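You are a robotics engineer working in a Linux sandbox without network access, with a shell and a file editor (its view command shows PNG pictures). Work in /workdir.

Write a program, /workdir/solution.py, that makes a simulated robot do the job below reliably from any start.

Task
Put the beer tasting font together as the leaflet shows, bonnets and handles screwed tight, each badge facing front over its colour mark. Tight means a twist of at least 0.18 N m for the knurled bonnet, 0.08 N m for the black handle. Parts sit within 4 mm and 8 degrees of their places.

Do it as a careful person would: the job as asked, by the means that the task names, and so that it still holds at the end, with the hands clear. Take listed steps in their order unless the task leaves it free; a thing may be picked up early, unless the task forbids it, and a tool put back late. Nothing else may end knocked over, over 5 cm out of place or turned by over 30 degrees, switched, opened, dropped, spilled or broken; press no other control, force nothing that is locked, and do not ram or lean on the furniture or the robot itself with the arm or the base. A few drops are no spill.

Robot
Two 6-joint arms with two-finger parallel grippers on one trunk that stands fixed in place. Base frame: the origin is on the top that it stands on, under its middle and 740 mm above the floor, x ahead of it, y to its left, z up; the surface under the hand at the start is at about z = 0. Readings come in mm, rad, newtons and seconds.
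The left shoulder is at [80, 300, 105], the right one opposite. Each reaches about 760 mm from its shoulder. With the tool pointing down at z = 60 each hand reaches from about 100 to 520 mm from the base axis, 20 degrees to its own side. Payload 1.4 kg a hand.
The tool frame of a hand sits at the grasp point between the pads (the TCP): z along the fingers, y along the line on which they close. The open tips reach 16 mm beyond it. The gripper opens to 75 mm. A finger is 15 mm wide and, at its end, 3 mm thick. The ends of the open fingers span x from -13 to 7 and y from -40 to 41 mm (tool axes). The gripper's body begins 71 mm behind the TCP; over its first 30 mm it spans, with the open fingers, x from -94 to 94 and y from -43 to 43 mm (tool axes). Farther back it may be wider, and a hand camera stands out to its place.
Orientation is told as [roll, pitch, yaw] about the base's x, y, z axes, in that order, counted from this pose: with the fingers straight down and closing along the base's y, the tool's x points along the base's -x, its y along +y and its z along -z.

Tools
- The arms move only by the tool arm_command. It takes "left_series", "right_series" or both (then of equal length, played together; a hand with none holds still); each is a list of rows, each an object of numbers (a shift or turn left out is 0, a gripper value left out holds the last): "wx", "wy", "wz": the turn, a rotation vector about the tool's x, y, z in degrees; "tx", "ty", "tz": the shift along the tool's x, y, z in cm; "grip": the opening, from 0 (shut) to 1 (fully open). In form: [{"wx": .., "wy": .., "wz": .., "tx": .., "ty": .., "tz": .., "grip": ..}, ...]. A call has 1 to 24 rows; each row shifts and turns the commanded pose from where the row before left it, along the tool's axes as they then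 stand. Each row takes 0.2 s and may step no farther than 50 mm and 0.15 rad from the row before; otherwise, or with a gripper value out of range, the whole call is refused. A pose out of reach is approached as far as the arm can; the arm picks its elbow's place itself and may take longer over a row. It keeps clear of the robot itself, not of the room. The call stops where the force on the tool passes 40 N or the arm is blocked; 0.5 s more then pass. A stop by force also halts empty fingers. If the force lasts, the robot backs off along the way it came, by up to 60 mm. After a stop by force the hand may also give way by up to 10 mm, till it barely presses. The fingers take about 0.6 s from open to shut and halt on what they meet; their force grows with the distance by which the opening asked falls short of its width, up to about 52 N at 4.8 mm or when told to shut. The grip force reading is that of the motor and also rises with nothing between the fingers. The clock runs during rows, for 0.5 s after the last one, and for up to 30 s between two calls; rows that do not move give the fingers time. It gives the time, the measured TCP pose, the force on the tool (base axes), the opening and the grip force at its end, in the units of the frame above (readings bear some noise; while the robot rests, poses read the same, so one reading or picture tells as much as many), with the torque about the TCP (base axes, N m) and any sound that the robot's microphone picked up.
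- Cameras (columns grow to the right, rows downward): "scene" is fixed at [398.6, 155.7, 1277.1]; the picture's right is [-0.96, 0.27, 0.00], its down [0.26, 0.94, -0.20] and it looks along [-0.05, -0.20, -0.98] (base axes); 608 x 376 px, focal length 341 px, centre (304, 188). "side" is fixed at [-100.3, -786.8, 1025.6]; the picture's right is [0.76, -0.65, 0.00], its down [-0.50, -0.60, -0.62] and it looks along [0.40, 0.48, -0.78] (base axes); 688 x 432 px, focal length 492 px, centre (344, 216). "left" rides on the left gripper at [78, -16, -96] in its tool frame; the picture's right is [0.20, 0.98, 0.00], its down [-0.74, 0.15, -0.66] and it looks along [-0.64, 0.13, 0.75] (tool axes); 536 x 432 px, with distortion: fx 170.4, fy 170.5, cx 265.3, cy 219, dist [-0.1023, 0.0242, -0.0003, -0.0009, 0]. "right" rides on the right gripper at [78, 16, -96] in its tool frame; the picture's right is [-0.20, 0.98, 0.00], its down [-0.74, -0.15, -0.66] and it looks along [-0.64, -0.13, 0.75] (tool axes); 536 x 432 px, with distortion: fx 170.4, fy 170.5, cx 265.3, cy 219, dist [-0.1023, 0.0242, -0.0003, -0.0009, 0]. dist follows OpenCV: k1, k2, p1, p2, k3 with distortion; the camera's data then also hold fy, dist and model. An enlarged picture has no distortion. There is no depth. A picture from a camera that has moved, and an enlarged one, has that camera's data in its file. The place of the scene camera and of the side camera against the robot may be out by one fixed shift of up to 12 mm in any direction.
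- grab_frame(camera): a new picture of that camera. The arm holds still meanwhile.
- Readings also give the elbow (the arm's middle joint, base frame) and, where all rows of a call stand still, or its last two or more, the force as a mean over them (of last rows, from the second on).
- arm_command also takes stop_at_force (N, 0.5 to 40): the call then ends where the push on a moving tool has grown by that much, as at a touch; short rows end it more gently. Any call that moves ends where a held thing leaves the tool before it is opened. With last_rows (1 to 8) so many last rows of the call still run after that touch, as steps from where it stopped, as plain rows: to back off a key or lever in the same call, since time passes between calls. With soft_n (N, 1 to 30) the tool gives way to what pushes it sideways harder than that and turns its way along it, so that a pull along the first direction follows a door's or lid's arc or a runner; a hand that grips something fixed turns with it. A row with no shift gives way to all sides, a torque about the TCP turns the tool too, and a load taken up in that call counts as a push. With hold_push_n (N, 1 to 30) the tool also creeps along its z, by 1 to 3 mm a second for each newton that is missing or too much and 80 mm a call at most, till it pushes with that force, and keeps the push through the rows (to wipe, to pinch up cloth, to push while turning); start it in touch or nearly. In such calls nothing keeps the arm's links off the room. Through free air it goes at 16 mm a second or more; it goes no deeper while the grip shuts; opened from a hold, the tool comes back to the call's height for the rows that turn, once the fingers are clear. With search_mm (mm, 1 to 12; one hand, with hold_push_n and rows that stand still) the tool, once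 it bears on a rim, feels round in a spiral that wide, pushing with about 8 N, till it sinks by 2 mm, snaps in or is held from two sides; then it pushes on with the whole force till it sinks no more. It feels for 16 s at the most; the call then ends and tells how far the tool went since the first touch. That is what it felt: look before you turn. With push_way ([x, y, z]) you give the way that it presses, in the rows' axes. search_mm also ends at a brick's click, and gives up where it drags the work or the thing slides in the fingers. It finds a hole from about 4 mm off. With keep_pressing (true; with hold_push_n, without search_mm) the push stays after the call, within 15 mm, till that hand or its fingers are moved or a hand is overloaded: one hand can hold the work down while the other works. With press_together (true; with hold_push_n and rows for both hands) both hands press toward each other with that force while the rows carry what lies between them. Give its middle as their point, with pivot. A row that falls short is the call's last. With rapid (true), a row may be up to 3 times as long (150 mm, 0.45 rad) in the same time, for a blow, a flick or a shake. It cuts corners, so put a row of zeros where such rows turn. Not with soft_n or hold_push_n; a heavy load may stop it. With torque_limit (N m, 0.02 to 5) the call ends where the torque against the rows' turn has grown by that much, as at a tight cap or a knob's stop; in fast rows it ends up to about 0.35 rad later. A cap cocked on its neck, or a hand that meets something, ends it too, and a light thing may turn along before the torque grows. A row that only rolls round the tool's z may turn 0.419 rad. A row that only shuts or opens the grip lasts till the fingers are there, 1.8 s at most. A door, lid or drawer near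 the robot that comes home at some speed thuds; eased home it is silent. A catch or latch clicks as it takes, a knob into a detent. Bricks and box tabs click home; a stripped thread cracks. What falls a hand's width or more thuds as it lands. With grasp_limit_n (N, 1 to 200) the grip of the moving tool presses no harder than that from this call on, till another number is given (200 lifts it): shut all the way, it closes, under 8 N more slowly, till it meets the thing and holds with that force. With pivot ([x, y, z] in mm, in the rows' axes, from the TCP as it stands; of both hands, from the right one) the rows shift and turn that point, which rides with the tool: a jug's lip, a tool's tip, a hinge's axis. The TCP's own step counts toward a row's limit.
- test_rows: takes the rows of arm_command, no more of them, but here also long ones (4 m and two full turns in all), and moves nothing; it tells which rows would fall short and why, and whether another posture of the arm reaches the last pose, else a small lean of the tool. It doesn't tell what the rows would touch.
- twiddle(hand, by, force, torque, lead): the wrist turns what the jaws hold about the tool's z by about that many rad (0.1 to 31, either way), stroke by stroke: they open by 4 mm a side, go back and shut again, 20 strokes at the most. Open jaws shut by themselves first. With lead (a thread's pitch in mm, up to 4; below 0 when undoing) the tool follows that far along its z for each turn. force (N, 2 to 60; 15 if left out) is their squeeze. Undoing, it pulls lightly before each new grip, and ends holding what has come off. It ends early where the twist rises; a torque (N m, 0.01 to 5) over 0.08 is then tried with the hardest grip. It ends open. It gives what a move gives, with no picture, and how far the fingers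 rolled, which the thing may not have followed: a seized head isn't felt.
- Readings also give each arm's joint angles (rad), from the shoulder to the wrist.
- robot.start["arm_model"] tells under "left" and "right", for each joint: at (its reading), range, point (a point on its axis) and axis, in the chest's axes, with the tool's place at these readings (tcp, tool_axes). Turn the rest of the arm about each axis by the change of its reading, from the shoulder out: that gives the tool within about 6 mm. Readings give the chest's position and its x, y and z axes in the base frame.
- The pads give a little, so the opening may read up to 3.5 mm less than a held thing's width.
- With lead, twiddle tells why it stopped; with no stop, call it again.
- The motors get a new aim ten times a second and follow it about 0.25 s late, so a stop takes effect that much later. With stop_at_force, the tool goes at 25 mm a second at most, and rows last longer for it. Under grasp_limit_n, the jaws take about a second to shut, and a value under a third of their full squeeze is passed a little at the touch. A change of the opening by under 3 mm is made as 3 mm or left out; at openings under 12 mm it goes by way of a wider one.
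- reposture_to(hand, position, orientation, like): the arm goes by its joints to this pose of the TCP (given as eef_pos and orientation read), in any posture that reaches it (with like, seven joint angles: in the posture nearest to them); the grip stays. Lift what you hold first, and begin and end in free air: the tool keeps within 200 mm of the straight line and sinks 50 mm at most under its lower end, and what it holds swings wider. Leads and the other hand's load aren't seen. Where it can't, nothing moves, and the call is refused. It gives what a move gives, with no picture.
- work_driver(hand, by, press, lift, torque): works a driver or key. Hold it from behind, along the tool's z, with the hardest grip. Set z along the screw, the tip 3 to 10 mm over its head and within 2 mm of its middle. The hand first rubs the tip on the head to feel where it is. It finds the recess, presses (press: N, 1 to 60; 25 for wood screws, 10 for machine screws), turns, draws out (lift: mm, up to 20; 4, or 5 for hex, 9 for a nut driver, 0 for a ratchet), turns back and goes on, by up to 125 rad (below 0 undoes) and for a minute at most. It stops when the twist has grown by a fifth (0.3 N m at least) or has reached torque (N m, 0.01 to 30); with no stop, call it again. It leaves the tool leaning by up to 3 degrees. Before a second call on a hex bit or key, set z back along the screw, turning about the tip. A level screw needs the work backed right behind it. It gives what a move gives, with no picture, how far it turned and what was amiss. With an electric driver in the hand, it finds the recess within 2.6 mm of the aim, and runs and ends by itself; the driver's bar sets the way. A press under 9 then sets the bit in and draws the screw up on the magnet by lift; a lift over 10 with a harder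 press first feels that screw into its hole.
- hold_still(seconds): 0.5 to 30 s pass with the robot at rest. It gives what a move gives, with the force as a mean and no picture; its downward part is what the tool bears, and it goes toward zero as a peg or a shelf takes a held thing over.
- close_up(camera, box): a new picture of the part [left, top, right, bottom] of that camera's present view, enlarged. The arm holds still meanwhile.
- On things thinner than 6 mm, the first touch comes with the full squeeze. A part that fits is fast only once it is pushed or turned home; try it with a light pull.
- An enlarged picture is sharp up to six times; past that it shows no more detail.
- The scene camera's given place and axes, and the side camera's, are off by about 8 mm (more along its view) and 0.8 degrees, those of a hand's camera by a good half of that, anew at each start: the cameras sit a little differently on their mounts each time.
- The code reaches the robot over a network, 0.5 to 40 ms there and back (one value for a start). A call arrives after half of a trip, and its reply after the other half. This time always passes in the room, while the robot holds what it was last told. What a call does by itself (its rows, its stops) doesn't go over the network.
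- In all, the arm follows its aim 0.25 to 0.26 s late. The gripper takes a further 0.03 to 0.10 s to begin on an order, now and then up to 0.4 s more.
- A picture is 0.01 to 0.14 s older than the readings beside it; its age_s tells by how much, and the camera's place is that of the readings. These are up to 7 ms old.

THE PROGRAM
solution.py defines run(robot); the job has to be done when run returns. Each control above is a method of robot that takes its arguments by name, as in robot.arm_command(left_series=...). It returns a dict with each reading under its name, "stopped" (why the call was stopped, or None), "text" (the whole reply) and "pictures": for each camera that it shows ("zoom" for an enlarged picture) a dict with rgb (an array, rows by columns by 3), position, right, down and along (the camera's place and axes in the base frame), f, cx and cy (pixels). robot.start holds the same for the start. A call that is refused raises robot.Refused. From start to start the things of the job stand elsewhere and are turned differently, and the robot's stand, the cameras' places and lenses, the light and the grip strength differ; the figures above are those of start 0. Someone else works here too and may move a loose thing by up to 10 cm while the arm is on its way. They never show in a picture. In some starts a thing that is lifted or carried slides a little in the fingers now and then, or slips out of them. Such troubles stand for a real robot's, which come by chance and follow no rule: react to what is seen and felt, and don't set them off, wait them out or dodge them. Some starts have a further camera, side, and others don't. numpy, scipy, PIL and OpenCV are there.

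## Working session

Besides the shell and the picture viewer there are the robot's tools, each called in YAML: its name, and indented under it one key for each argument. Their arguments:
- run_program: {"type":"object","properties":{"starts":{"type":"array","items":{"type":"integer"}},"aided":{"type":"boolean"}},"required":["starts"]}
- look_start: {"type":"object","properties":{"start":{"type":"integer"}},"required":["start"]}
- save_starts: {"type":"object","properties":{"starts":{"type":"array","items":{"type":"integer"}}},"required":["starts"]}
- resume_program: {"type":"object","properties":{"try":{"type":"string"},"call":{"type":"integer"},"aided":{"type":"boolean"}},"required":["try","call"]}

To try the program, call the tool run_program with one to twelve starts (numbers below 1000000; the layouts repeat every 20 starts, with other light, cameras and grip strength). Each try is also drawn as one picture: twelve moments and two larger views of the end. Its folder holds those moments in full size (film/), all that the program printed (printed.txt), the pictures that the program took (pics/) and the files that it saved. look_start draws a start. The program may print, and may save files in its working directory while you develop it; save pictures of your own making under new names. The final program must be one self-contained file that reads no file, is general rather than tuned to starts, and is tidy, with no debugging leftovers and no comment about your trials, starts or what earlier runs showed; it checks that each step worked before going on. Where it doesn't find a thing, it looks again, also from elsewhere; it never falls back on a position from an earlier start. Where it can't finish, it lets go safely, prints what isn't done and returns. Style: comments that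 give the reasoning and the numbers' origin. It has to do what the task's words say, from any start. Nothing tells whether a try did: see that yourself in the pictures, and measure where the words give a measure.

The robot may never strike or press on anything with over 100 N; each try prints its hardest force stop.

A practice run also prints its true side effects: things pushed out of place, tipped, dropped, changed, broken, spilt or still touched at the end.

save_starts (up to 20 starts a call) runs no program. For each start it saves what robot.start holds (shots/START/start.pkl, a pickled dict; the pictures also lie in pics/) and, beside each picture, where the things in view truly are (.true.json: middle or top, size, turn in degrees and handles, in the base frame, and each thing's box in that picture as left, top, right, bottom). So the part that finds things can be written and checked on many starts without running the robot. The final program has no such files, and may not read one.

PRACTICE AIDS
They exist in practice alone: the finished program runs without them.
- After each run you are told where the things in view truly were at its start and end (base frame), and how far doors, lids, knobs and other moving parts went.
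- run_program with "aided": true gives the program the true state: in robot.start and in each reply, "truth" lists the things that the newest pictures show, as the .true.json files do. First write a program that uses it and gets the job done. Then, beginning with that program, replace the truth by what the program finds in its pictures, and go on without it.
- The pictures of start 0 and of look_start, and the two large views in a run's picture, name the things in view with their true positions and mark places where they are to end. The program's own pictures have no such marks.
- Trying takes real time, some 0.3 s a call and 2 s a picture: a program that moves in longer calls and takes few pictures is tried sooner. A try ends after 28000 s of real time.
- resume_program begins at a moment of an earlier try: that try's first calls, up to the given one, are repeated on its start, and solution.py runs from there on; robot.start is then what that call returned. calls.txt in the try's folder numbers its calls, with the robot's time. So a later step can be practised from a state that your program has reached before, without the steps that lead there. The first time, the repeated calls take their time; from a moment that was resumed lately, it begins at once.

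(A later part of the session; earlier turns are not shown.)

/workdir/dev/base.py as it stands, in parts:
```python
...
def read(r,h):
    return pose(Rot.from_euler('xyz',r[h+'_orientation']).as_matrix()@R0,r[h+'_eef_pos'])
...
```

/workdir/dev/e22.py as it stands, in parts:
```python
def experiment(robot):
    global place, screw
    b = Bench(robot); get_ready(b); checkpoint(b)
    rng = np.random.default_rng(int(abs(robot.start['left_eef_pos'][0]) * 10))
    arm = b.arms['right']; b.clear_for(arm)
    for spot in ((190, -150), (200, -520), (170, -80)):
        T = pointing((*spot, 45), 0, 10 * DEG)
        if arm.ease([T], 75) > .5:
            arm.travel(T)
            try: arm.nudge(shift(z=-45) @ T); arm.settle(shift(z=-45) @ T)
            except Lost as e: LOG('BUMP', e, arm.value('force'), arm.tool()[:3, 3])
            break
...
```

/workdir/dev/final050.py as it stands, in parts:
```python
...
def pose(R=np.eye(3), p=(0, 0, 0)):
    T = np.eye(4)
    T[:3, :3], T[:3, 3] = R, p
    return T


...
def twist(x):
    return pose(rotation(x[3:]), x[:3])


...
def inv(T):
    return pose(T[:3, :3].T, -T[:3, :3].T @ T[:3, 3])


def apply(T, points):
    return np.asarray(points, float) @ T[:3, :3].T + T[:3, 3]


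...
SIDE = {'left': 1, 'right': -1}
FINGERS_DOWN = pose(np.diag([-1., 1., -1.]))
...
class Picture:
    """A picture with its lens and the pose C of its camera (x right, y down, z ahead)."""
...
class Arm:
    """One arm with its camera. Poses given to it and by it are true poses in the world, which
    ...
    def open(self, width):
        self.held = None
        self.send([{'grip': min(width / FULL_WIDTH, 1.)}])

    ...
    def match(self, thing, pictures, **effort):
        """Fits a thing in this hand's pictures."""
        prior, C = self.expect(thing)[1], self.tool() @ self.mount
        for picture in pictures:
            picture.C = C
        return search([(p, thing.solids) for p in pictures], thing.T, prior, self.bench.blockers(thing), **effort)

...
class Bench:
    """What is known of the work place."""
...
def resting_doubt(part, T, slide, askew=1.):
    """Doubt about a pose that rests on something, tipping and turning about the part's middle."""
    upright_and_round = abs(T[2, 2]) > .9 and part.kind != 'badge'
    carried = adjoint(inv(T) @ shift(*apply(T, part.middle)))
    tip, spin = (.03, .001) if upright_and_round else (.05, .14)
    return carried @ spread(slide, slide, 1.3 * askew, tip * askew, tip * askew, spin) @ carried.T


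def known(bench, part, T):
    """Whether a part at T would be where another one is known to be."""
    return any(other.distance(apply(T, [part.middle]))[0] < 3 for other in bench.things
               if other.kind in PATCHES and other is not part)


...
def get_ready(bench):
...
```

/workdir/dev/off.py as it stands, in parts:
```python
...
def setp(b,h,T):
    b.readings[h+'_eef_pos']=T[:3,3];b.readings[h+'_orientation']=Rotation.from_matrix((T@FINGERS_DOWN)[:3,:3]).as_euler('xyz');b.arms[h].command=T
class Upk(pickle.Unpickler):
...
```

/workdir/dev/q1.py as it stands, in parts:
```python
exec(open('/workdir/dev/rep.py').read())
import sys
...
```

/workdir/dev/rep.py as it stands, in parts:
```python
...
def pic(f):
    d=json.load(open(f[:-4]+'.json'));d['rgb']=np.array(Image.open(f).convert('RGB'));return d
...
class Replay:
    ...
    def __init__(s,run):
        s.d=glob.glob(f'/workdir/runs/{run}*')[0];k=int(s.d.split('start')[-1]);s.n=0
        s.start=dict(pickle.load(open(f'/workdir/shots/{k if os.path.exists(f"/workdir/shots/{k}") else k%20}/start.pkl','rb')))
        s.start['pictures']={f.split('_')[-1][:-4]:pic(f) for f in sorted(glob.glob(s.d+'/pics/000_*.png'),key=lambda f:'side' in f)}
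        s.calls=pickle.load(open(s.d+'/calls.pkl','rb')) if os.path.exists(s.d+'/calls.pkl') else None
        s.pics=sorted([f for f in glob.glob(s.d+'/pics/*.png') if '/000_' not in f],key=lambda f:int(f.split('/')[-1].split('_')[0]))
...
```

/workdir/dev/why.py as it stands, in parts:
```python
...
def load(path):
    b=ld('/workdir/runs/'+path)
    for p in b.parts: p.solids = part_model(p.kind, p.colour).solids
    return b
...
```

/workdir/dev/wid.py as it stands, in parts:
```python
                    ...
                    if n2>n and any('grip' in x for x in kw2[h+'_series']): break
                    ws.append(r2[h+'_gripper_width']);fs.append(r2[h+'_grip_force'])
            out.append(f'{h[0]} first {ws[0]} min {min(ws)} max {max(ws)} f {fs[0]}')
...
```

```bash
cd /workdir; cat > dev/rep2.py <<'E'
exec(open('/workdir/dev/rep.py').read())
_pictures=Arm.pictures
def pictures(self,*regions,wide=True):
    r=self.bench.robot
    if not r.pics: raise End
    C=Picture(pic(r.pics[0])).C
    T=C@inv(NOMINAL[self.hand])
    r.b.readings=dict(r.b.readings);setp(r.b,self.hand,T)
    return _pictures(self,*regions,wide=wide)
Arm.pictures=pictures
def _send(self,rows,**o):
    b=self.bench;b.readings=dict(b.readings);setp(b,self.hand,self.command)
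    for row in rows:
        if 'grip' in row: b.readings[self.hand+'_gripper_width']=75*row['grip']
    b.readings['stopped']=None
    return True
Arm.send=_send
NOMINAL={}
def replay(run):
    r=Replay(run);r.calls=None;b=r.b=Bench(r);NN[0]=0
    for h in SIDE: NOMINAL[h]=inv(Picture(pic(r.d+f'/pics/000_{h}.png')).C)
    for h in SIDE:
        s=pickle.load(open('/workdir/shots/0/start.pkl','rb'))
        R=Rotation.from_euler('xyz',s[h+'_orientation']).as_matrix()
        NOMINAL[h]=inv(pose(R,s[h+'_eef_pos'])@FINGERS_DOWN)@Picture(s['pictures'][h]).C
        b.arms[h].mount=NOMINAL[h].copy()
    return b
E
cat > dev/q3.py <<'E'
exec(open('/workdir/dev/rep2.py').read())
b=replay('050_start129')
_t=try_poses
def try_poses(arm,part,poses,slide,pictures):
    if slide==10:
        with open('/tmp/scan129.pkl','wb') as f:
            r=b.robot;b.robot=None;pickle.dump((b,arm,part,poses,pictures),f);b.robot=r
    trials=[]
    for part.T in poses:
        part.doubt = resting_doubt(part, part.T, slide)
        fit = arm.match(part, pictures, budget=1000, keep=2)
        trials.append((fit.all_round * math.sqrt(fit.hits), part.T @ twist(fit.x),fit.all_round,fit.hits))
    trials.sort(key=lambda t:-t[0]);print()
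    for t in trials[:6]: print('   ',slide,round(t[0],1),apply(t[1],part.middle).round(0),t[1][:3,2],round(t[2],2),round(t[3]),known(b,part,t[1]))
    return [t[1] for t in trials if not known(b,part,t[1])]
try: get_ready(b)
except End: pass
E
export OMP_NUM_THREADS=1 OPENBLAS_NUM_THREADS=1; (time python dev/q3.py) 2>&1 | cut -c1-900; grep -h -B1 "\] found" runs/04[0-9]*/log.txt runs/03[6-9]*/log.txt | grep " fit " | awk '{print $5,$6,$7,$8}' | sed 's/ x$//' | sort | tr '\n' ';'
```

```text
 #1fon.75/360^1 #2fon.88/461^0 #3lea.60/81^52 #4lea.46/85^23 #5par.90/393^1 #6han.77/249^5 #7tra.94/105^1 #8gri.77/185^7 #9fon.69/422^3 #10fon.67/377^2 #11fon.72/412^14 #12fon.74/451^0 #13par.83/288^5 #14pin.72/60^0 #15pin.73/81^0 #16pin.88/109^0 #17was.85/57^0 #18was.91/72^0 #19was.96/69^0 #20bon.59/47^1 #21bon.75/97^1 #22bon.09/11^0 #23han.72/207^4 #24han.70/50^0 #25han.76/87^0 #26han.84/72^0 #27red.67/153^1 #28yel.73/214^0 #29blu.78/203^0missing ['bonnet']
 #30par.74/197^2 #31bon.10/19^3 #32par.85/174^1
    10 3.6 [349. 142.  18.] [ 0. -0.  1.] 0.83 19 True
    10 0.8 [423.  96.  26.] [0. 0. 1.] 0.28 8 False
    10 0.8 [423.  61.  29.] [-0. -0.  1.] 0.3 7 False
    10 0.6 [384.  62.  29.] [ 0. -0.  1.] 0.23 8 False
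    10 0.6 [344. 103.  26.] [-0. -0.  1.] 0.23 7 True
    10 0.6 [425. 145.  18.] [ 0. -0.  1.] 0.24 7 False

    6 1.6 [425.  95.  26.] [ 0.73  0.69 -0.  ] 0.34 21 True
    6 1.5 [424.  98.  30.] [-0.8   0.33  0.5 ] 0.27 31 False
    6 1.5 [423.  96.  30.] [-0.59  0.63  0.5 ] 0.27 32 False
    6 1.5 [423.  98.  30.] [ 0.61 -0.61 -0.5 ] 0.25 36 False
    6 1.4 [430.  97.  26.] [ 0.03  1.   -0.  ] 0.28 27 True
    6 1.4 [425.  94.  26.] [-0.74 -0.67 -0.  ] 0.32 21 True

    4 1.6 [424.  98.  30.] [-0.8   0.34  0.5 ] 0.28 32 False
    4 1.6 [425.  97.  27.] [-0.8   0.34  0.5 ] 0.28 32 False
    4 1.5 [424.  98.  33.] [-0.81  0.31  0.5 ] 0.27 33 False
    4 1.5 [424.  94.  27.] [-0.88  0.36  0.31] 0.27 32 False
    4 1.4 [424.  97.  27.] [-0.69  0.3   0.66] 0.25 30 False
    4 1.3 [423.  94.  27.] [-0.93  0.35  0.12] 0.25 30 False
 #33bon.28/33^0
    6 2.8 [467.   2.  20.] [-0.31 -0.8   0.51] 0.4 49 False
    6 2.7 [469.   0.  20.] [ 0.02 -0.86  0.51] 0.35 59 False
    6 2.2 [467.   1.  20.] [ 0.33  0.8  -0.5 ] 0.38 33 False
    6 2.1 [466.   2.  20.] [-0.01  0.87 -0.5 ] 0.32 42 False
    6 2.0 [469.   4.  20.] [ 0.34 -0.8   0.49] 0.3 43 False
    6 1.8 [469.   5.  20.] [-0.36  0.79 -0.5 ] 0.3 35 False

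    4 3.3 [466.   1.  20.] [-0.34 -0.79  0.5 ] 0.46 51 False
    4 2.4 [465.   2.  23.] [-0.27 -0.81  0.51] 0.35 47 False
    4 2.1 [466.   1.  23.] [-0.25 -0.7   0.67] 0.36 36 False
    4 2.1 [466.  -0.  20.] [-0.25 -0.7   0.67] 0.36 33 False
    4 1.8 [465.   2.  23.] [-0.35 -0.88  0.33] 0.29 39 False
    4 1.7 [467.   1.  20.] [-0.31 -0.89  0.33] 0.28 39 False
 #34bon.40/53^1
    6 1.6 [434. 166.  16.] [ 1.   -0.01  0.  ] 0.46 13 False
    6 1.6 [444. 159.   8.] [-0. -0.  1.] 0.52 10 False
    6 1.5 [443. 160.   8.] [-0.  0. -1.] 0.43 12 False
    6 1.4 [427. 169.  22.] [ 0.8   0.33 -0.5 ] 0.4 12 False
    6 1.3 [426. 171.  21.] [-0.33  0.8  -0.5 ] 0.44 9 False
    6 1.3 [427. 172.  21.] [ 0.61  0.61 -0.5 ] 0.39 11 False

    4 1.8 [434. 167.  16.] [0.98 0.02 0.2 ] 0.5 13 False
    4 1.5 [434. 167.  16.] [ 1.   -0.01  0.01] 0.43 12 False
    4 1.3 [435. 166.  16.] [0.92 0.   0.39] 0.41 11 False
    4 1.2 [432. 166.  18.] [ 0.92 -0.02  0.39] 0.38 11 False
    4 1.2 [435. 166.  13.] [ 1.   -0.01  0.  ] 0.39 10 False
    4 1.2 [434. 167.  16.] [ 0.98 -0.   -0.2 ] 0.38 10 False
 #35bon.49/13^0
    6 0.0 [380. -13.   8.] [0. 0. 1.] 0.0 0 False
    6 0.0 [375.   2.  16.] [1. 0. 0.] 0.0 0 False
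    6 0.0 [372.  10.  20.] [ 0.8   0.33 -0.5 ] 0.0 0 False
    6 0.0 [372.  10.  20.] [ 0.61  0.61 -0.5 ] 0.0 0 False
    6 0.0 [372.  10.  20.] [ 0.33  0.8  -0.5 ] 0.0 0 False
    6 0.0 [372.  10.  20.] [ 0.    0.87 -0.5 ] 0.0 0 False
 #36bon.00/0^0
    6 0.0 [479.   4.   8.] [0. 0. 1.] 0.0 0 False
    6 0.0 [462.  25.  16.] [1. 0. 0.] 0.0 0 False
    6 0.0 [462.  25.  16.] [0.92 0.38 0.  ] 0.0 0 False
    6 0.0 [462.  25.  16.] [0.71 0.71 0.  ] 0.0 0 False
    6 0.0 [462.  25.  16.] [0.38 0.92 0.  ] 0.0 0 False
    6 0.0 [462.  25.  16.] [0. 1. 0.] 0.0 0 False
 #37bon.00/0^0 #38par.00/0^0
    10 0.0 [ 80. -20.   8.] [0. 0. 1.] 0.0 0 False
    10 0.0 [80. 20.  8.] [0. 0. 1.] 0.0 0 False
    10 0.0 [80. 60.  8.] [0. 0. 1.] 0.0 0 False
    10 0.0 [120. -20.   8.] [0. 0. 1.] 0.0 0 False
    10 0.0 [120.  20.   8.] [0. 0. 1.] 0.0 0 False
    10 0.0 [120.  60.   8.] [0. 0. 1.] 0.0 0 False

    6 0.0 [ 80. -20.   8.] [0. 0. 1.] 0.0 0 False
    6 0.0 [ 92. -23.  16.] [1. 0. 0.] 0.0 0 False
    6 0.0 [ 92. -23.  16.] [0.92 0.38 0.  ] 0.0 0 False
    6 0.0 [ 92. -23.  16.] [0.71 0.71 0.  ] 0.0 0 False
    6 0.0 [ 92. -23.  16.] [0.38 0.92 0.  ] 0.0 0 False
    6 0.0 [ 92. -23.  16.] [0. 1. 0.] 0.0 0 False
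 #39bon.00/0^0
    6 0.0 [  36. -932.    8.] [0. 0. 1.] 0.0 0 False
    6 0.0 [  44. -872.   16.] [1. 0. 0.] 0.0 0 False
    6 0.0 [  44. -872.   16.] [0.92 0.38 0.  ] 0.0 0 False
    6 0.0 [  44. -872.   16.] [0.71 0.71 0.  ] 0.0 0 False
    6 0.0 [  44. -872.   16.] [0.38 0.92 0.  ] 0.0 0 False
    6 0.0 [  44. -872.   16.] [0. 1. 0.] 0.0 0 False
 #40bon.00/0^0
    6 0.0 [  36. -913.    8.] [0. 0. 1.] 0.0 0 False
    6 0.0 [  44. -855.   16.] [1. 0. 0.] 0.0 0 False
    6 0.0 [  44. -855.   16.] [0.92 0.38 0.  ] 0.0 0 False
    6 0.0 [  44. -855.   16.] [0.71 0.71 0.  ] 0.0 0 False
    6 0.0 [  44. -855.   16.] [0.38 0.92 0.  ] 0.0 0 False
    6 0.0 [  44. -855.   16.] [0. 1. 0.] 0.0 0 False
 #41bon.00/0^0
    6 0.0 [  35. -910.    8.] [0. 0. 1.] 0.0 0 False
    6 0.0 [  45. -825.   16.] [1. 0. 0.] 0.0 0 False
    6 0.0 [  45. -825.   16.] [0.92 0.38 0.  ] 0.0 0 False
    6 0.0 [  45. -825.   16.] [0.71 0.71 0.  ] 0.0 0 False
    6 0.0 [  45. -825.   16.] [0.38 0.92 0.  ] 0.0 0 False
    6 0.0 [  45. -825.   16.] [0. 1. 0.] 0.0 0 False
 #42bon.00/0^0
    6 0.0 [  35. -891.    8.] [0. 0. 1.] 0.0 0 False
    6 0.0 [  45. -808.   16.] [1. 0. 0.] 0.0 0 False
    6 0.0 [  45. -808.   16.] [0.92 0.38 0.  ] 0.0 0 False
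    6 0.0 [  45. -808.   16.] [0.71 0.71 0.  ] 0.0 0 False
    6 0.0 [  45. -808.   16.] [0.38 0.92 0.  ] 0.0 0 False
    6 0.0 [  45. -808.   16.] [0. 1. 0.] 0.0 0 False
 #43bon.00/0^0
    10 0.0 [ 182. -648.    8.] [0. 0. 1.] 0.0 0 False
    10 0.0 [ 182. -608.    8.] [0. 0. 1.] 0.0 0 False
    10 0.0 [ 182. -568.   22.] [0. 0. 1.] 0.0 0 False
    10 0.0 [ 222. -648.    8.] [0. 0. 1.] 0.0 0 False
    10 0.0 [ 222. -608.    8.] [0. 0. 1.] 0.0 0 False
    10 0.0 [ 222. -568.   22.] [0. 0. 1.] 0.0 0 False

    6 0.0 [ 182. -644.   16.] [ 0. -1. -0.] 0.0 0 False
    6 0.0 [ 182. -644.   16.] [0.71 0.71 0.  ] 0.0 0 False
    6 0.0 [ 182. -644.   16.] [0.38 0.92 0.  ] 0.0 0 False
    6 0.0 [ 182. -644.   16.] [-0.38 -0.92 -0.  ] 0.0 0 False
    6 0.0 [ 182. -644.   16.] [-0.71 -0.71 -0.  ] 0.0 0 False
    6 0.0 [ 182. -644.   16.] [-1.  0. -0.] 0.0 0 False

    4 0.0 [ 182. -644.   16.] [ 0. -1. -0.] 0.0 0 False
    4 0.0 [ 182. -644.   13.] [ 0.   -0.98  0.2 ] 0.0 0 False
    4 0.0 [ 182. -644.   13.] [ 0. -1. -0.] 0.0 0 False
    4 0.0 [ 182. -644.   16.] [ 0.   -0.98 -0.2 ] 0.0 0 False
    4 0.0 [ 182. -644.   13.] [ 0.   -0.92  0.39] 0.0 0 False
    4 0.0 [ 182. -644.   16.] [ 0.   -0.98  0.2 ] 0.0 0 False
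 #44bon.00/0^0
    6 0.0 [  37. -907.    8.] [0. 0. 1.] 0.0 0 False
    6 0.0 [  42. -894.   16.] [1. 0. 0.] 0.0 0 False
    6 0.0 [  42. -894.   16.] [0.92 0.38 0.  ] 0.0 0 False
    6 0.0 [  42. -894.   16.] [0.71 0.71 0.  ] 0.0 0 False
    6 0.0 [  42. -894.   16.] [0.38 0.92 0.  ] 0.0 0 False
    6 0.0 [  42. -894.   16.] [0. 1. 0.] 0.0 0 False
 #45bon.00/0^0
    6 0.0 [  36. -892.    8.] [0. 0. 1.] 0.0 0 False
    6 0.0 [  43. -874.   16.] [1. 0. 0.] 0.0 0 False
    6 0.0 [  43. -874.   16.] [0.92 0.38 0.  ] 0.0 0 False
    6 0.0 [  43. -874.   16.] [0.71 0.71 0.  ] 0.0 0 False
    6 0.0 [  43. -874.   16.] [0.38 0.92 0.  ] 0.0 0 False
    6 0.0 [  43. -874.   16.] [0. 1. 0.] 0.0 0 False
 #46bon.00/0^0
    6 0.0 [  36. -874.    8.] [0. 0. 1.] 0.0 0 False
    6 0.0 [  43. -857.   16.] [1. 0. 0.] 0.0 0 False
    6 0.0 [  43. -857.   16.] [0.92 0.38 0.  ] 0.0 0 False
    6 0.0 [  43. -857.   16.] [0.71 0.71 0.  ] 0.0 0 False
    6 0.0 [  43. -857.   16.] [0.38 0.92 0.  ] 0.0 0 False
    6 0.0 [  43. -857.   16.] [0. 1. 0.] 0.0 0 False
 #47bon.00/0^0
    6 0.0 [  39. -854.    8.] [0. 0. 1.] 0.0 0 False
    6 0.0 [  41. -841.   16.] [1. 0. 0.] 0.0 0 False
    6 0.0 [  41. -841.   16.] [0.92 0.38 0.  ] 0.0 0 False
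    6 0.0 [  41. -841.   16.] [0.71 0.71 0.  ] 0.0 0 False
    6 0.0 [  41. -841.   16.] [0.38 0.92 0.  ] 0.0 0 False
    6 0.0 [  41. -841.   16.] [0. 1. 0.] 0.0 0 False
 #48bon.00/0^0 #49par.21/11^0
    10 0.0 [232. 242.   8.] [0. 0. 1.] 0.0 0 False
    10 0.0 [232. 282.   8.] [0. 0. 1.] 0.0 0 False
    10 0.0 [232. 322.  29.] [0. 0. 1.] 0.0 0 False
    10 0.0 [272. 242.   8.] [0. 0. 1.] 0.0 0 False
    10 0.0 [272. 282.   8.] [0. 0. 1.] 0.0 0 False
    10 0.0 [272. 322.  29.] [0. 0. 1.] 0.0 0 False

    6 0.0 [232. 242.   8.] [0. 0. 1.] 0.0 0 False
    6 0.0 [195. 133.  16.] [1. 0. 0.] 0.0 0 False
    6 0.0 [195. 133.  16.] [0.92 0.38 0.  ] 0.0 0 False
    6 0.0 [195. 133.  16.] [0.71 0.71 0.  ] 0.0 0 False
    6 0.0 [195. 133.  16.] [0.38 0.92 0.  ] 0.0 0 False
    6 0.0 [195. 133.  16.] [0. 1. 0.] 0.0 0 False
 #50bon.00/0^0
    6 0.0 [  38. -942.    8.] [0. 0. 1.] 0.0 0 False
    6 0.0 [  42. -862.   16.] [1. 0. 0.] 0.0 0 False
    6 0.0 [  42. -862.   16.] [0.92 0.38 0.  ] 0.0 0 False
    6 0.0 [  42. -862.   16.] [0.71 0.71 0.  ] 0.0 0 False
    6 0.0 [  42. -862.   16.] [0.38 0.92 0.  ] 0.0 0 False
    6 0.0 [  42. -862.   16.] [0. 1. 0.] 0.0 0 False
 #51bon.00/0^0
    6 0.0 [  38. -924.    8.] [0. 0. 1.] 0.0 0 False
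    6 0.0 [  42. -845.   16.] [1. 0. 0.] 0.0 0 False
    6 0.0 [  42. -845.   16.] [0.92 0.38 0.  ] 0.0 0 False
    6 0.0 [  42. -845.   16.] [0.71 0.71 0.  ] 0.0 0 False
    6 0.0 [  42. -845.   16.] [0.38 0.92 0.  ] 0.0 0 False
    6 0.0 [  42. -845.   16.] [0. 1. 0.] 0.0 0 False
 #52bon.00/0^0
    6 0.0 [  35. -884.    8.] [0. 0. 1.] 0.0 0 False
    6 0.0 [  45. -848.   16.] [1. 0. 0.] 0.0 0 False
    6 0.0 [  45. -848.   16.] [0.92 0.38 0.  ] 0.0 0 False
    6 0.0 [  45. -848.   16.] [0.71 0.71 0.  ] 0.0 0 False
    6 0.0 [  45. -848.   16.] [0.38 0.92 0.  ] 0.0 0 False
    6 0.0 [  45. -848.   16.] [0. 1. 0.] 0.0 0 False
 #53bon.00/0^0
    6 0.0 [  35. -866.    8.] [0. 0. 1.] 0.0 0 False
    6 0.0 [  45. -831.   16.] [1. 0. 0.] 0.0 0 False
    6 0.0 [  45. -831.   16.] [0.92 0.38 0.  ] 0.0 0 False
    6 0.0 [  45. -831.   16.] [0.71 0.71 0.  ] 0.0 0 False
    6 0.0 [  45. -831.   16.] [0.38 0.92 0.  ] 0.0 0 False
    6 0.0 [  45. -831.   16.] [0. 1. 0.] 0.0 0 False
 #54bon.00/0^0
    10 0.0 [  0. 455.   8.] [0. 0. 1.] 0.0 0 False
    10 0.0 [  0. 495.   8.] [0. 0. 1.] 0.0 0 False
    10 0.0 [  0. 535.   8.] [0. 0. 1.] 0.0 0 False
    10 0.0 [ 40. 455.   8.] [0. 0. 1.] 0.0 0 False
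    10 0.0 [ 40. 495.   8.] [0. 0. 1.] 0.0 0 False
    10 0.0 [ 40. 535.   8.] [0. 0. 1.] 0.0 0 False

    6 0.0 [  0. 455.   8.] [0. 0. 1.] 0.0 0 False
    6 0.0 [ 10. 420.  16.] [1. 0. 0.] 0.0 0 False
    6 0.0 [ 10. 420.  16.] [0.92 0.38 0.  ] 0.0 0 False
    6 0.0 [ 10. 420.  16.] [0.71 0.71 0.  ] 0.0 0 False
    6 0.0 [ 10. 420.  16.] [0.38 0.92 0.  ] 0.0 0 False
    6 0.0 [ 10. 420.  16.] [0. 1. 0.] 0.0 0 False
 #55bon.00/0^0
    6 0.0 [  36. -924.    8.] [0. 0. 1.] 0.0 0 False
    6 0.0 [  44. -878.   16.] [1. 0. 0.] 0.0 0 False
    6 0.0 [  44. -878.   16.] [0.92 0.38 0.  ] 0.0 0 False
    6 0.0 [  44. -878.   16.] [0.71 0.71 0.  ] 0.0 0 False
    6 0.0 [  44. -878.   16.] [0.38 0.92 0.  ] 0.0 0 False
    6 0.0 [  44. -878.   16.] [0. 1. 0.] 0.0 0 False
 #56bon.00/0^0
    6 0.0 [  33. -925.    8.] [0. 0. 1.] 0.0 0 False
    6 0.0 [  46. -845.   16.] [1. 0. 0.] 0.0 0 False
    6 0.0 [  46. -845.   16.] [0.92 0.38 0.  ] 0.0 0 False
    6 0.0 [  46. -845.   16.] [0.71 0.71 0.  ] 0.0 0 False
    6 0.0 [  46. -845.   16.] [0.38 0.92 0.  ] 0.0 0 False
    6 0.0 [  46. -845.   16.] [0. 1. 0.] 0.0 0 False
 #57bon.00/0^0
    6 0.0 [  33. -906.    8.] [0. 0. 1.] 0.0 0 False
    6 0.0 [  46. -828.   16.] [1. 0. 0.] 0.0 0 False
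    6 0.0 [  46. -828.   16.] [0.92 0.38 0.  ] 0.0 0 False
    6 0.0 [  46. -828.   16.] [0.71 0.71 0.  ] 0.0 0 False
    6 0.0 [  46. -828.   16.] [0.38 0.92 0.  ] 0.0 0 False
    6 0.0 [  46. -828.   16.] [0. 1. 0.] 0.0 0 False
 #58bon.00/0^0
    6 0.0 [  32. -899.    8.] [0. 0. 1.] 0.0 0 False
    6 0.0 [  47. -801.   16.] [1. 0. 0.] 0.0 0 False
    6 0.0 [  47. -801.   16.] [0.92 0.38 0.  ] 0.0 0 False
    6 0.0 [  47. -801.   16.] [0.71 0.71 0.  ] 0.0 0 False
    6 0.0 [  47. -801.   16.] [0.38 0.92 0.  ] 0.0 0 False
    6 0.0 [  47. -801.   16.] [0. 1. 0.] 0.0 0 False
 #59bon.00/0^0
    10 0.0 [100. 338.   8.] [0. 0. 1.] 0.0 0 False
    10 0.0 [100. 378.   8.] [0. 0. 1.] 0.0 0 False
    10 0.0 [100. 418.   8.] [0. 0. 1.] 0.0 0 False
    10 0.0 [140. 338.   8.] [0. 0. 1.] 0.0 0 False
    10 0.0 [140. 378.   8.] [0. 0. 1.] 0.0 0 False
    10 0.0 [140. 418.   8.] [0. 0. 1.] 0.0 0 False

    6 0.0 [100. 338.   8.] [0. 0. 1.] 0.0 0 False
    6 0.0 [135.  17.  16.] [1. 0. 0.] 0.0 0 False
    6 0.0 [135.  17.  16.] [0.92 0.38 0.  ] 0.0 0 False
    6 0.0 [135.  17.  16.] [0.71 0.71 0.  ] 0.0 0 False
    6 0.0 [135.  17.  16.] [0.38 0.92 0.  ] 0.0 0 False
    6 0.0 [135.  17.  16.] [0. 1. 0.] 0.0 0 False
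 #60bon.00/0^0
    6 0.0 [  36. -925.    8.] [0. 0. 1.] 0.0 0 False
    6 0.0 [  44. -878.   16.] [1. 0. 0.] 0.0 0 False
    6 0.0 [  44. -878.   16.] [0.92 0.38 0.  ] 0.0 0 False
    6 0.0 [  44. -878.   16.] [0.71 0.71 0.  ] 0.0 0 False
    6 0.0 [  44. -878.   16.] [0.38 0.92 0.  ] 0.0 0 False
    6 0.0 [  44. -878.   16.] [0. 1. 0.] 0.0 0 False
 #61bon.00/0^0
    6 0.0 [  36. -907.    8.] [0. 0. 1.] 0.0 0 False
    6 0.0 [  44. -861.   16.] [1. 0. 0.] 0.0 0 False
    6 0.0 [  44. -861.   16.] [0.92 0.38 0.  ] 0.0 0 False
    6 0.0 [  44. -861.   16.] [0.71 0.71 0.  ] 0.0 0 False
    6 0.0 [  44. -861.   16.] [0.38 0.92 0.  ] 0.0 0 False
    6 0.0 [  44. -861.   16.] [0. 1. 0.] 0.0 0 False
 #62bon.00/0^0
    6 0.0 [  33. -906.    8.] [0. 0. 1.] 0.0 0 False
    6 0.0 [  46. -828.   16.] [1. 0. 0.] 0.0 0 False
    6 0.0 [  46. -828.   16.] [0.92 0.38 0.  ] 0.0 0 False
    6 0.0 [  46. -828.   16.] [0.71 0.71 0.  ] 0.0 0 False
    6 0.0 [  46. -828.   16.] [0.38 0.92 0.  ] 0.0 0 False
    6 0.0 [  46. -828.   16.] [0. 1. 0.] 0.0 0 False
 #63bon.00/0^0
    6 0.0 [  33. -888.    8.] [0. 0. 1.] 0.0 0 False
    6 0.0 [  46. -811.   16.] [1. 0. 0.] 0.0 0 False
    6 0.0 [  46. -811.   16.] [0.92 0.38 0.  ] 0.0 0 False
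    6 0.0 [  46. -811.   16.] [0.71 0.71 0.  ] 0.0 0 False
    6 0.0 [  46. -811.   16.] [0.38 0.92 0.  ] 0.0 0 False
    6 0.0 [  46. -811.   16.] [0. 1. 0.] 0.0 0 False
 #64bon.00/0^0
    10 0.0 [  32. -212.    8.] [0. 0. 1.] 0.0 0 False
    10 0.0 [  32. -172.    8.] [0. 0. 1.] 0.0 0 False
    10 0.0 [  32. -132.    8.] [0. 0. 1.] 0.0 0 False
    10 0.0 [  72. -212.    8.] [0. 0. 1.] 0.0 0 False
    10 0.0 [  72. -172.    8.] [0. 0. 1.] 0.0 0 False
    10 0.0 [  72. -132.    8.] [0. 0. 1.] 0.0 0 False

    6 0.0 [  32. -212.    8.] [0. 0. 1.] 0.0 0 False
    6 0.0 [  45. -210.   16.] [1. 0. 0.] 0.0 0 False
    6 0.0 [  45. -210.   16.] [0.92 0.38 0.  ] 0.0 0 False
    6 0.0 [  45. -210.   16.] [0.71 0.71 0.  ] 0.0 0 False
    6 0.0 [  45. -210.   16.] [0.38 0.92 0.  ] 0.0 0 False
< truncated lines 295-344 >
...31.  49.  32.] [ 0.34 -0.8  -0.5 ] 0.21 6 False

    4 1.0 [331.  51.  32.] [-0.56  0.23  0.8 ] 0.34 8 False
    4 0.9 [332.  52.  29.] [-0.56  0.23  0.8 ] 0.33 7 False
    4 0.7 [332.  51.  32.] [-0.8   0.34  0.5 ] 0.26 7 False
    4 0.7 [332.  51.  35.] [-0.8   0.33  0.5 ] 0.26 6 False
    4 0.6 [332.  51.  33.] [-0.69  0.29  0.66] 0.24 6 False
    4 0.6 [332.  52.  35.] [-0.87  0.37  0.32] 0.23 6 False
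 #72bon.33/8^0
    6 1.2 [320.  59.  32.] [-0.32 -0.81 -0.5 ] 0.27 20 False
    6 0.5 [315.  59.  32.] [ 0.   -0.87 -0.5 ] 0.16 12 False
    6 0.4 [319.  54.  33.] [0.32 0.81 0.5 ] 0.12 9 False
    6 0.2 [330.  40.  18.] [-0.  0. -1.] 0.1 5 False
    6 0.2 [323.  44.  26.] [-1.  0.  0.] 0.1 5 False
    6 0.2 [315.  49.  33.] [ 0.62 -0.61 -0.5 ] 0.09 6 False

    4 1.8 [321.  59.  30.] [-0.32 -0.81 -0.49] 0.37 24 False
    4 1.7 [322.  60.  30.] [-0.23 -0.56 -0.79] 0.34 25 False
    4 1.6 [321.  60.  33.] [-0.3  -0.81 -0.5 ] 0.33 24 False
    4 1.6 [321.  62.  29.] [-0.39 -0.91 -0.13] 0.35 20 False
    4 1.4 [321.  62.  32.] [-0.26 -0.7  -0.66] 0.3 23 False
    4 1.4 [321.  62.  32.] [-0.37 -0.88 -0.3 ] 0.3 23 False
 #73bon.36/27^2
    6 1.7 [331.  57.  33.] [-0.34 -0.8  -0.5 ] 0.44 15 False
    6 1.7 [332.  57.  33.] [0.34 0.8  0.5 ] 0.5 11 False
    6 1.5 [324.  60.  37.] [ 1.   -0.01 -0.  ] 0.38 16 False
    6 1.3 [331.  58.  33.] [-0.02 -0.87 -0.5 ] 0.37 13 False
    6 1.3 [331.  58.  33.] [-0.8   0.33  0.5 ] 0.43 10 False
    6 1.3 [332.  58.  33.] [ 0.62 -0.6  -0.5 ] 0.35 13 False

    4 1.9 [330.  57.  35.] [-0.29 -0.69 -0.66] 0.45 17 False
    4 1.8 [330.  56.  35.] [-0.34 -0.8  -0.5 ] 0.44 17 False
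    4 1.8 [331.  57.  33.] [-0.3  -0.69 -0.66] 0.47 15 False
    4 1.8 [331.  57.  35.] [-0.38 -0.87 -0.31] 0.44 17 False
    4 1.8 [331.  56.  36.] [-0.43 -0.89 -0.12] 0.41 19 False
    4 1.7 [331.  57.  33.] [-0.38 -0.87 -0.32] 0.46 14 False
 #74bon.46/17^0
    6 0.0 [520. 213.   8.] [0. 0. 1.] 0.0 0 False
    6 0.0 [496. 207.  16.] [1. 0. 0.] 0.0 0 False
    6 0.0 [496. 207.  16.] [0.92 0.38 0.  ] 0.0 0 False
    6 0.0 [496. 207.  16.] [0.71 0.71 0.  ] 0.0 0 False
    6 0.0 [496. 207.  16.] [0.38 0.92 0.  ] 0.0 0 False
    6 0.0 [496. 207.  16.] [0. 1. 0.] 0.0 0 False
 #75bon.00/0^0 #76par.79/411^1
    10 1.6 [420.  88.  26.] [0. 0. 1.] 0.49 11 False
    10 1.4 [501.  51.   8.] [0. 0. 1.] 0.41 12 False
    10 1.4 [423.  55.  29.] [ 0. -0.  1.] 0.34 16 True
    10 1.3 [581.  49.   8.] [0. 0. 1.] 0.45 9 False
    10 0.5 [540.  50.   8.] [-0. -0.  1.] 0.17 7 False
    10 0.2 [459.  50.   8.] [0. 0. 1.] 0.15 2 False

    6 0.9 [413.  89.  30.] [0.61 0.61 0.5 ] 0.3 10 False
    6 0.8 [412.  89.  29.] [-0.33 -0.8  -0.5 ] 0.4 4 False
    6 0.8 [413.  88.  30.] [0.32 0.8  0.5 ] 0.36 5 False
    6 0.8 [414.  89.  30.] [-0.61 -0.62 -0.5 ] 0.3 7 False
    6 0.6 [435.  84.  18.] [ 0.  0. -1.] 0.23 8 False
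    6 0.6 [422.  85.  26.] [-1. -0. -0.] 0.22 7 True

    4 1.4 [413.  88.  30.] [0.53 0.53 0.66] 0.38 13 False
    4 1.0 [413.  89.  30.] [0.61 0.61 0.5 ] 0.3 10 False
    4 1.0 [413.  89.  27.] [0.67 0.68 0.32] 0.32 9 False
    4 0.9 [413.  89.  33.] [0.42 0.43 0.8 ] 0.37 6 False
    4 0.9 [413.  89.  32.] [0.53 0.53 0.67] 0.28 11 False
    4 0.8 [413.  87.  30.] [0.42 0.43 0.8 ] 0.32 6 False
 #77bon.37/14^0
    6 0.1 [531.  42.  16.] [ 0. -1.  0.] 0.13 1 False
    6 0.1 [531.  42.  16.] [-0.  1.  0.] 0.12 1 False
    6 0.1 [532.  42.  16.] [-1. -0.  0.] 0.06 1 False
    6 0.0 [531.  42.  16.] [-0.92  0.38  0.  ] 0.05 1 False
    6 0.0 [532.  42.  16.] [ 1.  0. -0.] 0.04 1 False
    6 0.0 [531.  42.  16.] [ 0.92 -0.38 -0.  ] 0.04 1 False

    4 0.1 [531.  42.  16.] [ 0. -1.  0.] 0.13 1 False
    4 0.1 [531.  42.  19.] [ 0.   -0.92  0.39] 0.07 1 False
    4 0.1 [531.  42.  19.] [-0.   -0.92 -0.39] 0.07 1 False
    4 0.0 [531.  42.  16.] [ 0.   -0.98 -0.2 ] 0.07 0 False
    4 0.0 [531.  42.  19.] [-0.   -0.98  0.2 ] 0.05 1 False
    4 0.0 [531.  42.  13.] [ 0.   -0.92  0.39] 0.03 1 False
 #78bon.05/1^0
    6 0.0 [519. 208.   8.] [0. 0. 1.] 0.0 0 False
    6 0.0 [512. 203.  16.] [1. 0. 0.] 0.0 0 False
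    6 0.0 [512. 203.  16.] [0.92 0.38 0.  ] 0.0 0 False
    6 0.0 [512. 203.  16.] [0.71 0.71 0.  ] 0.0 0 False
    6 0.0 [512. 203.  16.] [0.38 0.92 0.  ] 0.0 0 False
    6 0.0 [512. 203.  16.] [0. 1. 0.] 0.0 0 False
 #79bon.00/0^0
    6 0.0 [436. 152.  18.] [0. 0. 1.] 0.0 0 False
    6 0.0 [430. 147.  26.] [1. 0. 0.] 0.0 0 False
    6 0.0 [430. 147.  26.] [0.92 0.38 0.  ] 0.0 0 False
    6 0.0 [433. 150.  22.] [ 0.61  0.61 -0.5 ] 0.0 0 False
    6 0.0 [433. 150.  22.] [ 0.33  0.8  -0.5 ] 0.0 0 False
    6 0.0 [433. 150.  22.] [ 0.    0.87 -0.5 ] 0.0 0 False
 #80bon.00/0^0
    6 0.0 [514. 249.   8.] [0. 0. 1.] 0.0 0 False
    6 0.0 [506. 242.  16.] [1. 0. 0.] 0.0 0 False
    6 0.0 [506. 242.  16.] [0.92 0.38 0.  ] 0.0 0 False
    6 0.0 [506. 242.  16.] [0.71 0.71 0.  ] 0.0 0 False
    6 0.0 [506. 242.  16.] [0.38 0.92 0.  ] 0.0 0 False
    6 0.0 [506. 242.  16.] [0. 1. 0.] 0.0 0 False
 #81bon.00/0^0 #82fon.56/535^1
    10 1.0 [ 449. -123.   21.] [0. 0. 1.] 0.69 2 False
    10 0.4 [489. -40.  16.] [-0.  0.  1.] 0.21 4 False
    10 0.2 [ 489. -119.   16.] [0. 0. 1.] 0.09 3 False
    10 0.1 [490. -80.  16.] [-0.  0.  1.] 0.06 3 False
    10 0.0 [449. -80.  16.] [ 0. -0.  1.] 0.05 1 False
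    10 0.0 [ 250. -120.   16.] [0. 0. 1.] 0.0 0 False

    6 0.0 [ 449. -123.   21.] [0. 0. 1.] 0.0 0 False
    6 0.0 [ 442. -120.   29.] [1. 0. 0.] 0.0 0 False
    6 0.0 [ 442. -120.   29.] [0.92 0.38 0.  ] 0.0 0 False
    6 0.0 [ 414. -106.   57.] [ 0.61  0.61 -0.5 ] 0.0 0 False
    6 0.0 [ 414. -106.   57.] [ 0.33  0.8  -0.5 ] 0.0 0 False
    6 0.0 [ 414. -106.   57.] [ 0.    0.87 -0.5 ] 0.0 0 False
 #83bon.00/0^0
    6 0.0 [395. -82.  16.] [0. 0. 1.] 0.0 0 False
    6 0.0 [390. -80.  24.] [1. 0. 0.] 0.0 0 False
    6 0.0 [390. -80.  24.] [0.92 0.38 0.  ] 0.0 0 False
    6 0.0 [390. -80.  24.] [0.71 0.71 0.  ] 0.0 0 False
    6 0.0 [390. -80.  24.] [0.38 0.92 0.  ] 0.0 0 False
    6 0.0 [390. -80.  24.] [0. 1. 0.] 0.0 0 False
 #84bon.00/0^0
    6 0.9 [464. -89.  24.] [ 0.38 -0.93  0.  ] 0.46 4 False
    6 0.7 [463. -90.  23.] [-0.38  0.92  0.  ] 0.49 2 False
    6 0.6 [475. -92.  16.] [-0.  0. -1.] 0.34 3 False
    6 0.5 [463. -89.  24.] [-0.71 -0.71 -0.  ] 0.36 2 False
    6 0.4 [463. -90.  24.] [-0.92 -0.38  0.  ] 0.35 2 False
    6 0.4 [475. -92.  16.] [ 0. -0.  1.] 0.28 2 False

    4 0.8 [465. -88.  27.] [ 0.35 -0.85  0.39] 0.43 3 False
    4 0.8 [464. -91.  24.] [ 0.36 -0.93  0.  ] 0.46 3 False
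    4 0.8 [464. -89.  27.] [ 0.34 -0.86 -0.39] 0.44 3 False
    4 0.6 [465. -89.  24.] [ 0.35 -0.85 -0.39] 0.35 3 False
    4 0.6 [464. -90.  24.] [ 0.37 -0.91  0.2 ] 0.39 2 False
    4 0.5 [465. -90.  21.] [ 0.35 -0.85 -0.39] 0.33 3 False
 #85bon.36/4^0
    6 0.0 [474. -28.  16.] [0. 0. 1.] 0.0 0 False
    6 0.0 [461. -29.  24.] [1. 0. 0.] 0.0 0 False
    6 0.0 [461. -29.  24.] [0.92 0.38 0.  ] 0.0 0 False
    6 0.0 [461. -29.  24.] [0.71 0.71 0.  ] 0.0 0 False
    6 0.0 [461. -29.  24.] [0.38 0.92 0.  ] 0.0 0 False
    6 0.0 [461. -29.  24.] [0. 1. 0.] 0.0 0 False
 #86bon.00/0^0
    6 0.0 [402. -99.  16.] [0. 0. 1.] 0.0 0 False
    6 0.0 [390. -93.  24.] [1. 0. 0.] 0.0 0 False
    6 0.0 [390. -93.  24.] [0.92 0.38 0.  ] 0.0 0 False
    6 0.0 [390. -93.  24.] [0.71 0.71 0.  ] 0.0 0 False
    6 0.0 [390. -93.  24.] [0.38 0.92 0.  ] 0.0 0 False
    6 0.0 [390. -93.  24.] [0. 1. 0.] 0.0 0 False
 #87bon.00/0^0 #88fon.00/0^0
    10 2.8 [432. 112.  18.] [ 0. -0.  1.] 0.47 36 False
    10 2.4 [414.  86.  18.] [-0.  0.  1.] 0.41 34 True
    10 1.9 [460. 123.   8.] [0. 0. 1.] 0.41 22 False
    10 1.2 [489. 129.   7.] [ 0. -0.  1.] 0.28 19 False
    10 1.1 [417.  44.  29.] [-0.  0.  1.] 0.3 14 True
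    10 0.9 [461.  91.   9.] [-0. -0.  1.] 0.26 11 False

    6 2.3 [421. 105.  25.] [ 0.38  0.92 -0.  ] 0.69 11 True
    6 2.3 [422. 104.  25.] [ 0.71 -0.7  -0.  ] 0.66 12 True
    6 2.2 [423. 105.  26.] [ 0.71  0.7  -0.  ] 0.67 11 True
    6 2.2 [423. 104.  26.] [0.92 0.38 0.  ] 0.67 11 True
    6 2.1 [423. 105.  26.] [0. 1. 0.] 0.66 10 True
    6 2.1 [422. 105.  26.] [ 1. -0.  0.] 0.63 11 True
 #89bon.57/9^0
    6 1.3 [509. 124.  16.] [-0.39  0.92 -0.  ] 0.37 12 False
    6 1.2 [509. 124.  15.] [ 0.4  -0.92 -0.  ] 0.38 10 False
    6 1.0 [507. 123.  15.] [ 0.92  0.39 -0.  ] 0.29 11 False
    6 0.9 [508. 125.  15.] [ 0.39  0.92 -0.  ] 0.27 11 False
    6 0.9 [508. 124.  15.] [ 0.92 -0.38  0.  ] 0.27 12 False
    6 0.9 [508. 125.  15.] [-0.  1. -0.] 0.27 11 False

    4 1.4 [509. 124.  16.] [-0.38  0.93 -0.  ] 0.38 13 False
    4 1.1 [510. 124.  19.] [-0.36  0.85 -0.39] 0.34 12 False
    4 1.1 [509. 125.  13.] [-0.36  0.85 -0.39] 0.33 12 False
    4 1.1 [510. 123.  13.] [-0.36  0.85  0.39] 0.38 9 False
    4 1.1 [508. 125.  15.] [-0.36  0.85 -0.39] 0.33 12 False
    4 0.9 [509. 123.  19.] [-0.39  0.9  -0.2 ] 0.31 10 False
 #90bon.27/12^0
    6 2.0 [498. 113.  16.] [ 0.71 -0.71  0.  ] 0.64 10 False
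    6 1.7 [510. 122.   8.] [ 0.  0. -1.] 0.62 8 False
    6 1.4 [496. 114.  15.] [0.71 0.71 0.  ] 0.56 6 False
    6 1.3 [510. 122.   8.] [-0. -0.  1.] 0.53 6 False
    6 1.3 [496. 114.  15.] [0. 1. 0.] 0.54 6 False
    6 1.3 [496. 114.  16.] [ 0.92  0.38 -0.  ] 0.49 7 False

    4 2.4 [498. 112.  13.] [ 0.71 -0.7   0.  ] 0.72 11 False
    4 2.0 [499. 111.  13.] [ 0.69 -0.69 -0.2 ] 0.66 9 False
    4 1.9 [499. 112.  16.] [ 0.69 -0.7   0.2 ] 0.64 9 False
    4 1.9 [497. 114.  19.] [ 0.69 -0.7  -0.2 ] 0.62 10 False
    4 1.7 [498. 113.  13.] [ 0.69 -0.7   0.2 ] 0.59 9 False
    4 1.6 [498. 113.  19.] [ 0.71 -0.7   0.  ] 0.54 9 False
 #91bon.81/11^0
    6 2.6 [443.  85.  22.] [ 0.8  -0.34 -0.5 ] 0.56 21 False
    6 2.2 [443.  85.  22.] [ 0.62 -0.61 -0.5 ] 0.52 18 False
    6 2.1 [442.  86.  22.] [ 0.62  0.61 -0.5 ] 0.47 20 False
    6 2.1 [444.  84.  22.] [ 0.87 -0.01 -0.5 ] 0.49 19 False
    6 1.9 [443.  84.  21.] [-0.61  0.61  0.5 ] 0.51 13 False
    6 1.6 [445.  81.  21.] [ 0.8   0.33 -0.5 ] 0.46 12 False

    4 3.3 [444.  86.  25.] [ 0.8  -0.35 -0.5 ] 0.66 25 False
    4 2.8 [445.  86.  25.] [ 0.91 -0.39 -0.13] 0.55 26 False
    4 2.6 [441.  87.  21.] [ 0.55 -0.25 -0.8 ] 0.59 20 False
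    4 2.6 [443.  86.  25.] [ 0.68 -0.31 -0.66] 0.55 22 False
    4 2.5 [443.  86.  25.] [ 0.55 -0.24 -0.8 ] 0.53 22 False
    4 2.4 [442.  87.  22.] [ 0.79 -0.35 -0.5 ] 0.55 18 False
 #92bon.58/28^1found bonnet [444.41  86.46  25.95] [ 0.8  -0.32 -0.51]
('yellow', 'blue', 'red') font [ 444.2  -154.75]

real	1m24.437s
user	1m23.085s
sys	0m0.665s
blue badge 0.47 32;blue badge 0.47 76;blue badge 0.48 63;blue badge 0.50 60;blue badge 0.51 85;blue badge 0.51 86;blue badge 0.52 96;blue badge 0.59 114;blue badge 0.59 67;blue badge 0.61 77;blue badge 0.62 176;blue badge 0.63 111;blue badge 0.67 88;blue badge 0.68 62;blue badge 0.70 62;blue badge 0.71 258;blue badge 0.72 262;blue badge 0.73 63;blue badge 0.84 69;bonnet 0.45 73;bonnet 0.46 107;bonnet 0.47 117;bonnet 0.47 56;bonnet 0.48 104;bonnet 0.48 51;bonnet 0.48 65;bonnet 0.48 91;bonnet 0.49 44;bonnet 0.49 86;bonnet 0.49 96;bonnet 0.49 97;bonnet 0.50 104;bonnet 0.54 131;bonnet 0.54 57;bonnet 0.56 93;bonnet 0.58 65;bonnet 0.60 53;bonnet 0.62 71;bonnet 0.63 132;bonnet 0.63 136;bonnet 0.64 104;bonnet 0.67 132;bonnet 0.67 89;bonnet 0.70 58;bonnet 0.70 74;bonnet 0.71 62;bonnet 0.73 61;bonnet 0.73 66;bonnet 0.73 69;bonnet 0.74 124;bonnet 0.74 69;bonnet 0.75 69;bonnet 0.75 71;bonnet 0.75 72;bonnet 0.76 72;bonnet 0.76 78;bonnet 0.77 73;bonnet 0.78 133;bonnet 0.78 65;bonnet 0.78 71;bonnet 0.78 74;bonnet 0.78 75;bonnet 0.78 86;bonnet 0.79 56;bonnet 0.81 106;bonnet 0.81 49;bonnet 0.81 98;bonnet 0.82 101;bonnet 0.82 103;bonnet 0.82 75;bonnet 0.82 83;bonnet 0.83 103;bonnet 0.83 73;bonnet 0.83 79;bonnet 0.85 136;bonnet 0.85 65;bonnet 0.85 75;bonnet 0.86 107;bonnet 0.88 107;bonnet 0.88 75;bonnet 0.89 76;bonnet 0.91 107;bonnet 0.91 111;bonnet 0.92 112;bonnet 0.92 95;grid 0.54 49;grid 0.83 228;grid 0.86 251;grid 0.89 268;grid 0.89 269;grid 0.89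 314;handle 0.47 59;handle 0.48 60;handle 0.49 52;handle 0.49 54;handle 0.49 59;handle 0.50 46;handle 0.51 51;handle 0.52 56;handle 0.52 60;handle 0.53 63;handle 0.53 68;handle 0.53 87;handle 0.54 71;handle 0.55 54;handle 0.56 57;handle 0.56 59;handle 0.57 21;handle 0.57 61;handle 0.59 60;handle 0.60 103;handle 0.60 58;handle 0.60 59;handle 0.60 93;handle 0.61 103;handle 0.61 61;handle 0.62 62;handle 0.62 70;handle 0.62 74;handle 0.63 111;handle 0.63 55;handle 0.63 59;handle 0.63 63;handle 0.63 73;handle 0.63 79;handle 0.64 111;handle 0.65 102;handle 0.65 108;handle 0.65 53;handle 0.65 60;handle 0.65 76;handle 0.67 126;handle 0.67 46;handle 0.67 58;handle 0.67 81;handle 0.68 106;handle 0.68 54;handle 0.68 54;handle 0.69 104;handle 0.69 52;handle 0.70 73;handle 0.70 79;handle 0.71 62;handle 0.71 69;handle 0.71 80;handle 0.72 117;handle 0.72 62;handle 0.72 71;handle 0.72 77;handle 0.72 90;handle 0.73 126;handle 0.73 62;handle 0.73 96;handle 0.74 122;handle 0.74 61;handle 0.74 70;handle 0.74 91;handle 0.75 61;handle 0.75 66;handle 0.75 94;handle 0.76 77;handle 0.76 78;handle 0.76 78;handle 0.77 64;handle 0.78 58;handle 0.78 63;handle 0.79 66;handle 0.79 67;handle 0.79 98;handle 0.80 65;handle 0.80 90;handle 0.80 97;handle 0.81 100;handle 0.81 65;handle 0.81 69;handle 0.82 118;handle 0.82 73;handle 0.82 83;handle 0.83 103;handle 0.83 116;handle 0.83 53;handle 0.83 73;handle 0.83 78;handle 0.84 103;handle 0.84 83;handle 0.85 100;handle 0.85 72;handle 0.85 82;handle 0.86 36;handle 0.86 74;handle 0.86 78;handle 0.87 72;handle 0.89 29;handle 0.89 72;handle 0.89 73;handle 0.89 73;handle 0.89 76;handle 0.90 133;handle 0.90 66;handle 0.90 76;pin 0.50 29;pin 0.51 63;pin 0.54 30;pin 0.54 53;pin 0.55 57;pin 0.61 89;pin 0.62 39;pin 0.67 62;pin 0.67 94;pin 0.71 101;pin 0.71 104;pin 0.71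 65;pin 0.71 98;red badge 0.45 43;red badge 0.45 47;red badge 0.50 36;red badge 0.51 52;red badge 0.64 229;tray 0.44 100;tray 0.44 95;tray 0.44 96;tray 0.44 97;tray 0.45 95;tray 0.45 99;tray 0.46 100;tray 0.46 101;tray 0.52 122;tray 0.58 127;tray 0.59 131;tray 0.60 92;tray 0.65 127;tray 0.68 126;tray 0.68 140;tray 0.68 51;tray 0.71 112;tray 0.72 64;tray 0.76 176;tray 0.78 146;tray 0.80 126;tray 0.80 77;tray 0.80 77;tray 0.80 77;tray 0.80 77;tray 0.80 78;tray 0.81 78;tray 0.81 78;tray 0.82 109;tray 0.84 104;tray 0.86 159;tray 0.89 101;washer 0.54 48;washer 0.72 26;washer 0.83 68;washer 0.85 59;washer 0.85 64;washer 0.85 83;washer 0.86 59;washer 0.86 59;washer 0.88 85;washer 0.88 86;washer 0.89 85;washer 0.89 85;washer 0.89 87;washer 0.89 87;washer 0.90 86;washer 0.90 89;yellow badge 0.46 32;yellow badge 0.53 59;yellow badge 0.60 196;yellow badge 0.62 115;yellow badge 0.63 82;yellow badge 0.66 68;yellow badge 0.67 204;yellow badge 0.67 204;yellow badge 0.67 205;yellow badge 0.67 208;yellow badge 0.67 209;yellow badge 0.68 178;yellow badge 0.68 206;yellow badge 0.68 206;yellow badge 0.68 207;yellow badge 0.68 210;yellow badge 0.68 240;yellow badge 0.68 251;yellow badge 0.70 175;yellow badge 0.71 47;yellow badge 0.72 231;yellow badge 0.75 137;
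```

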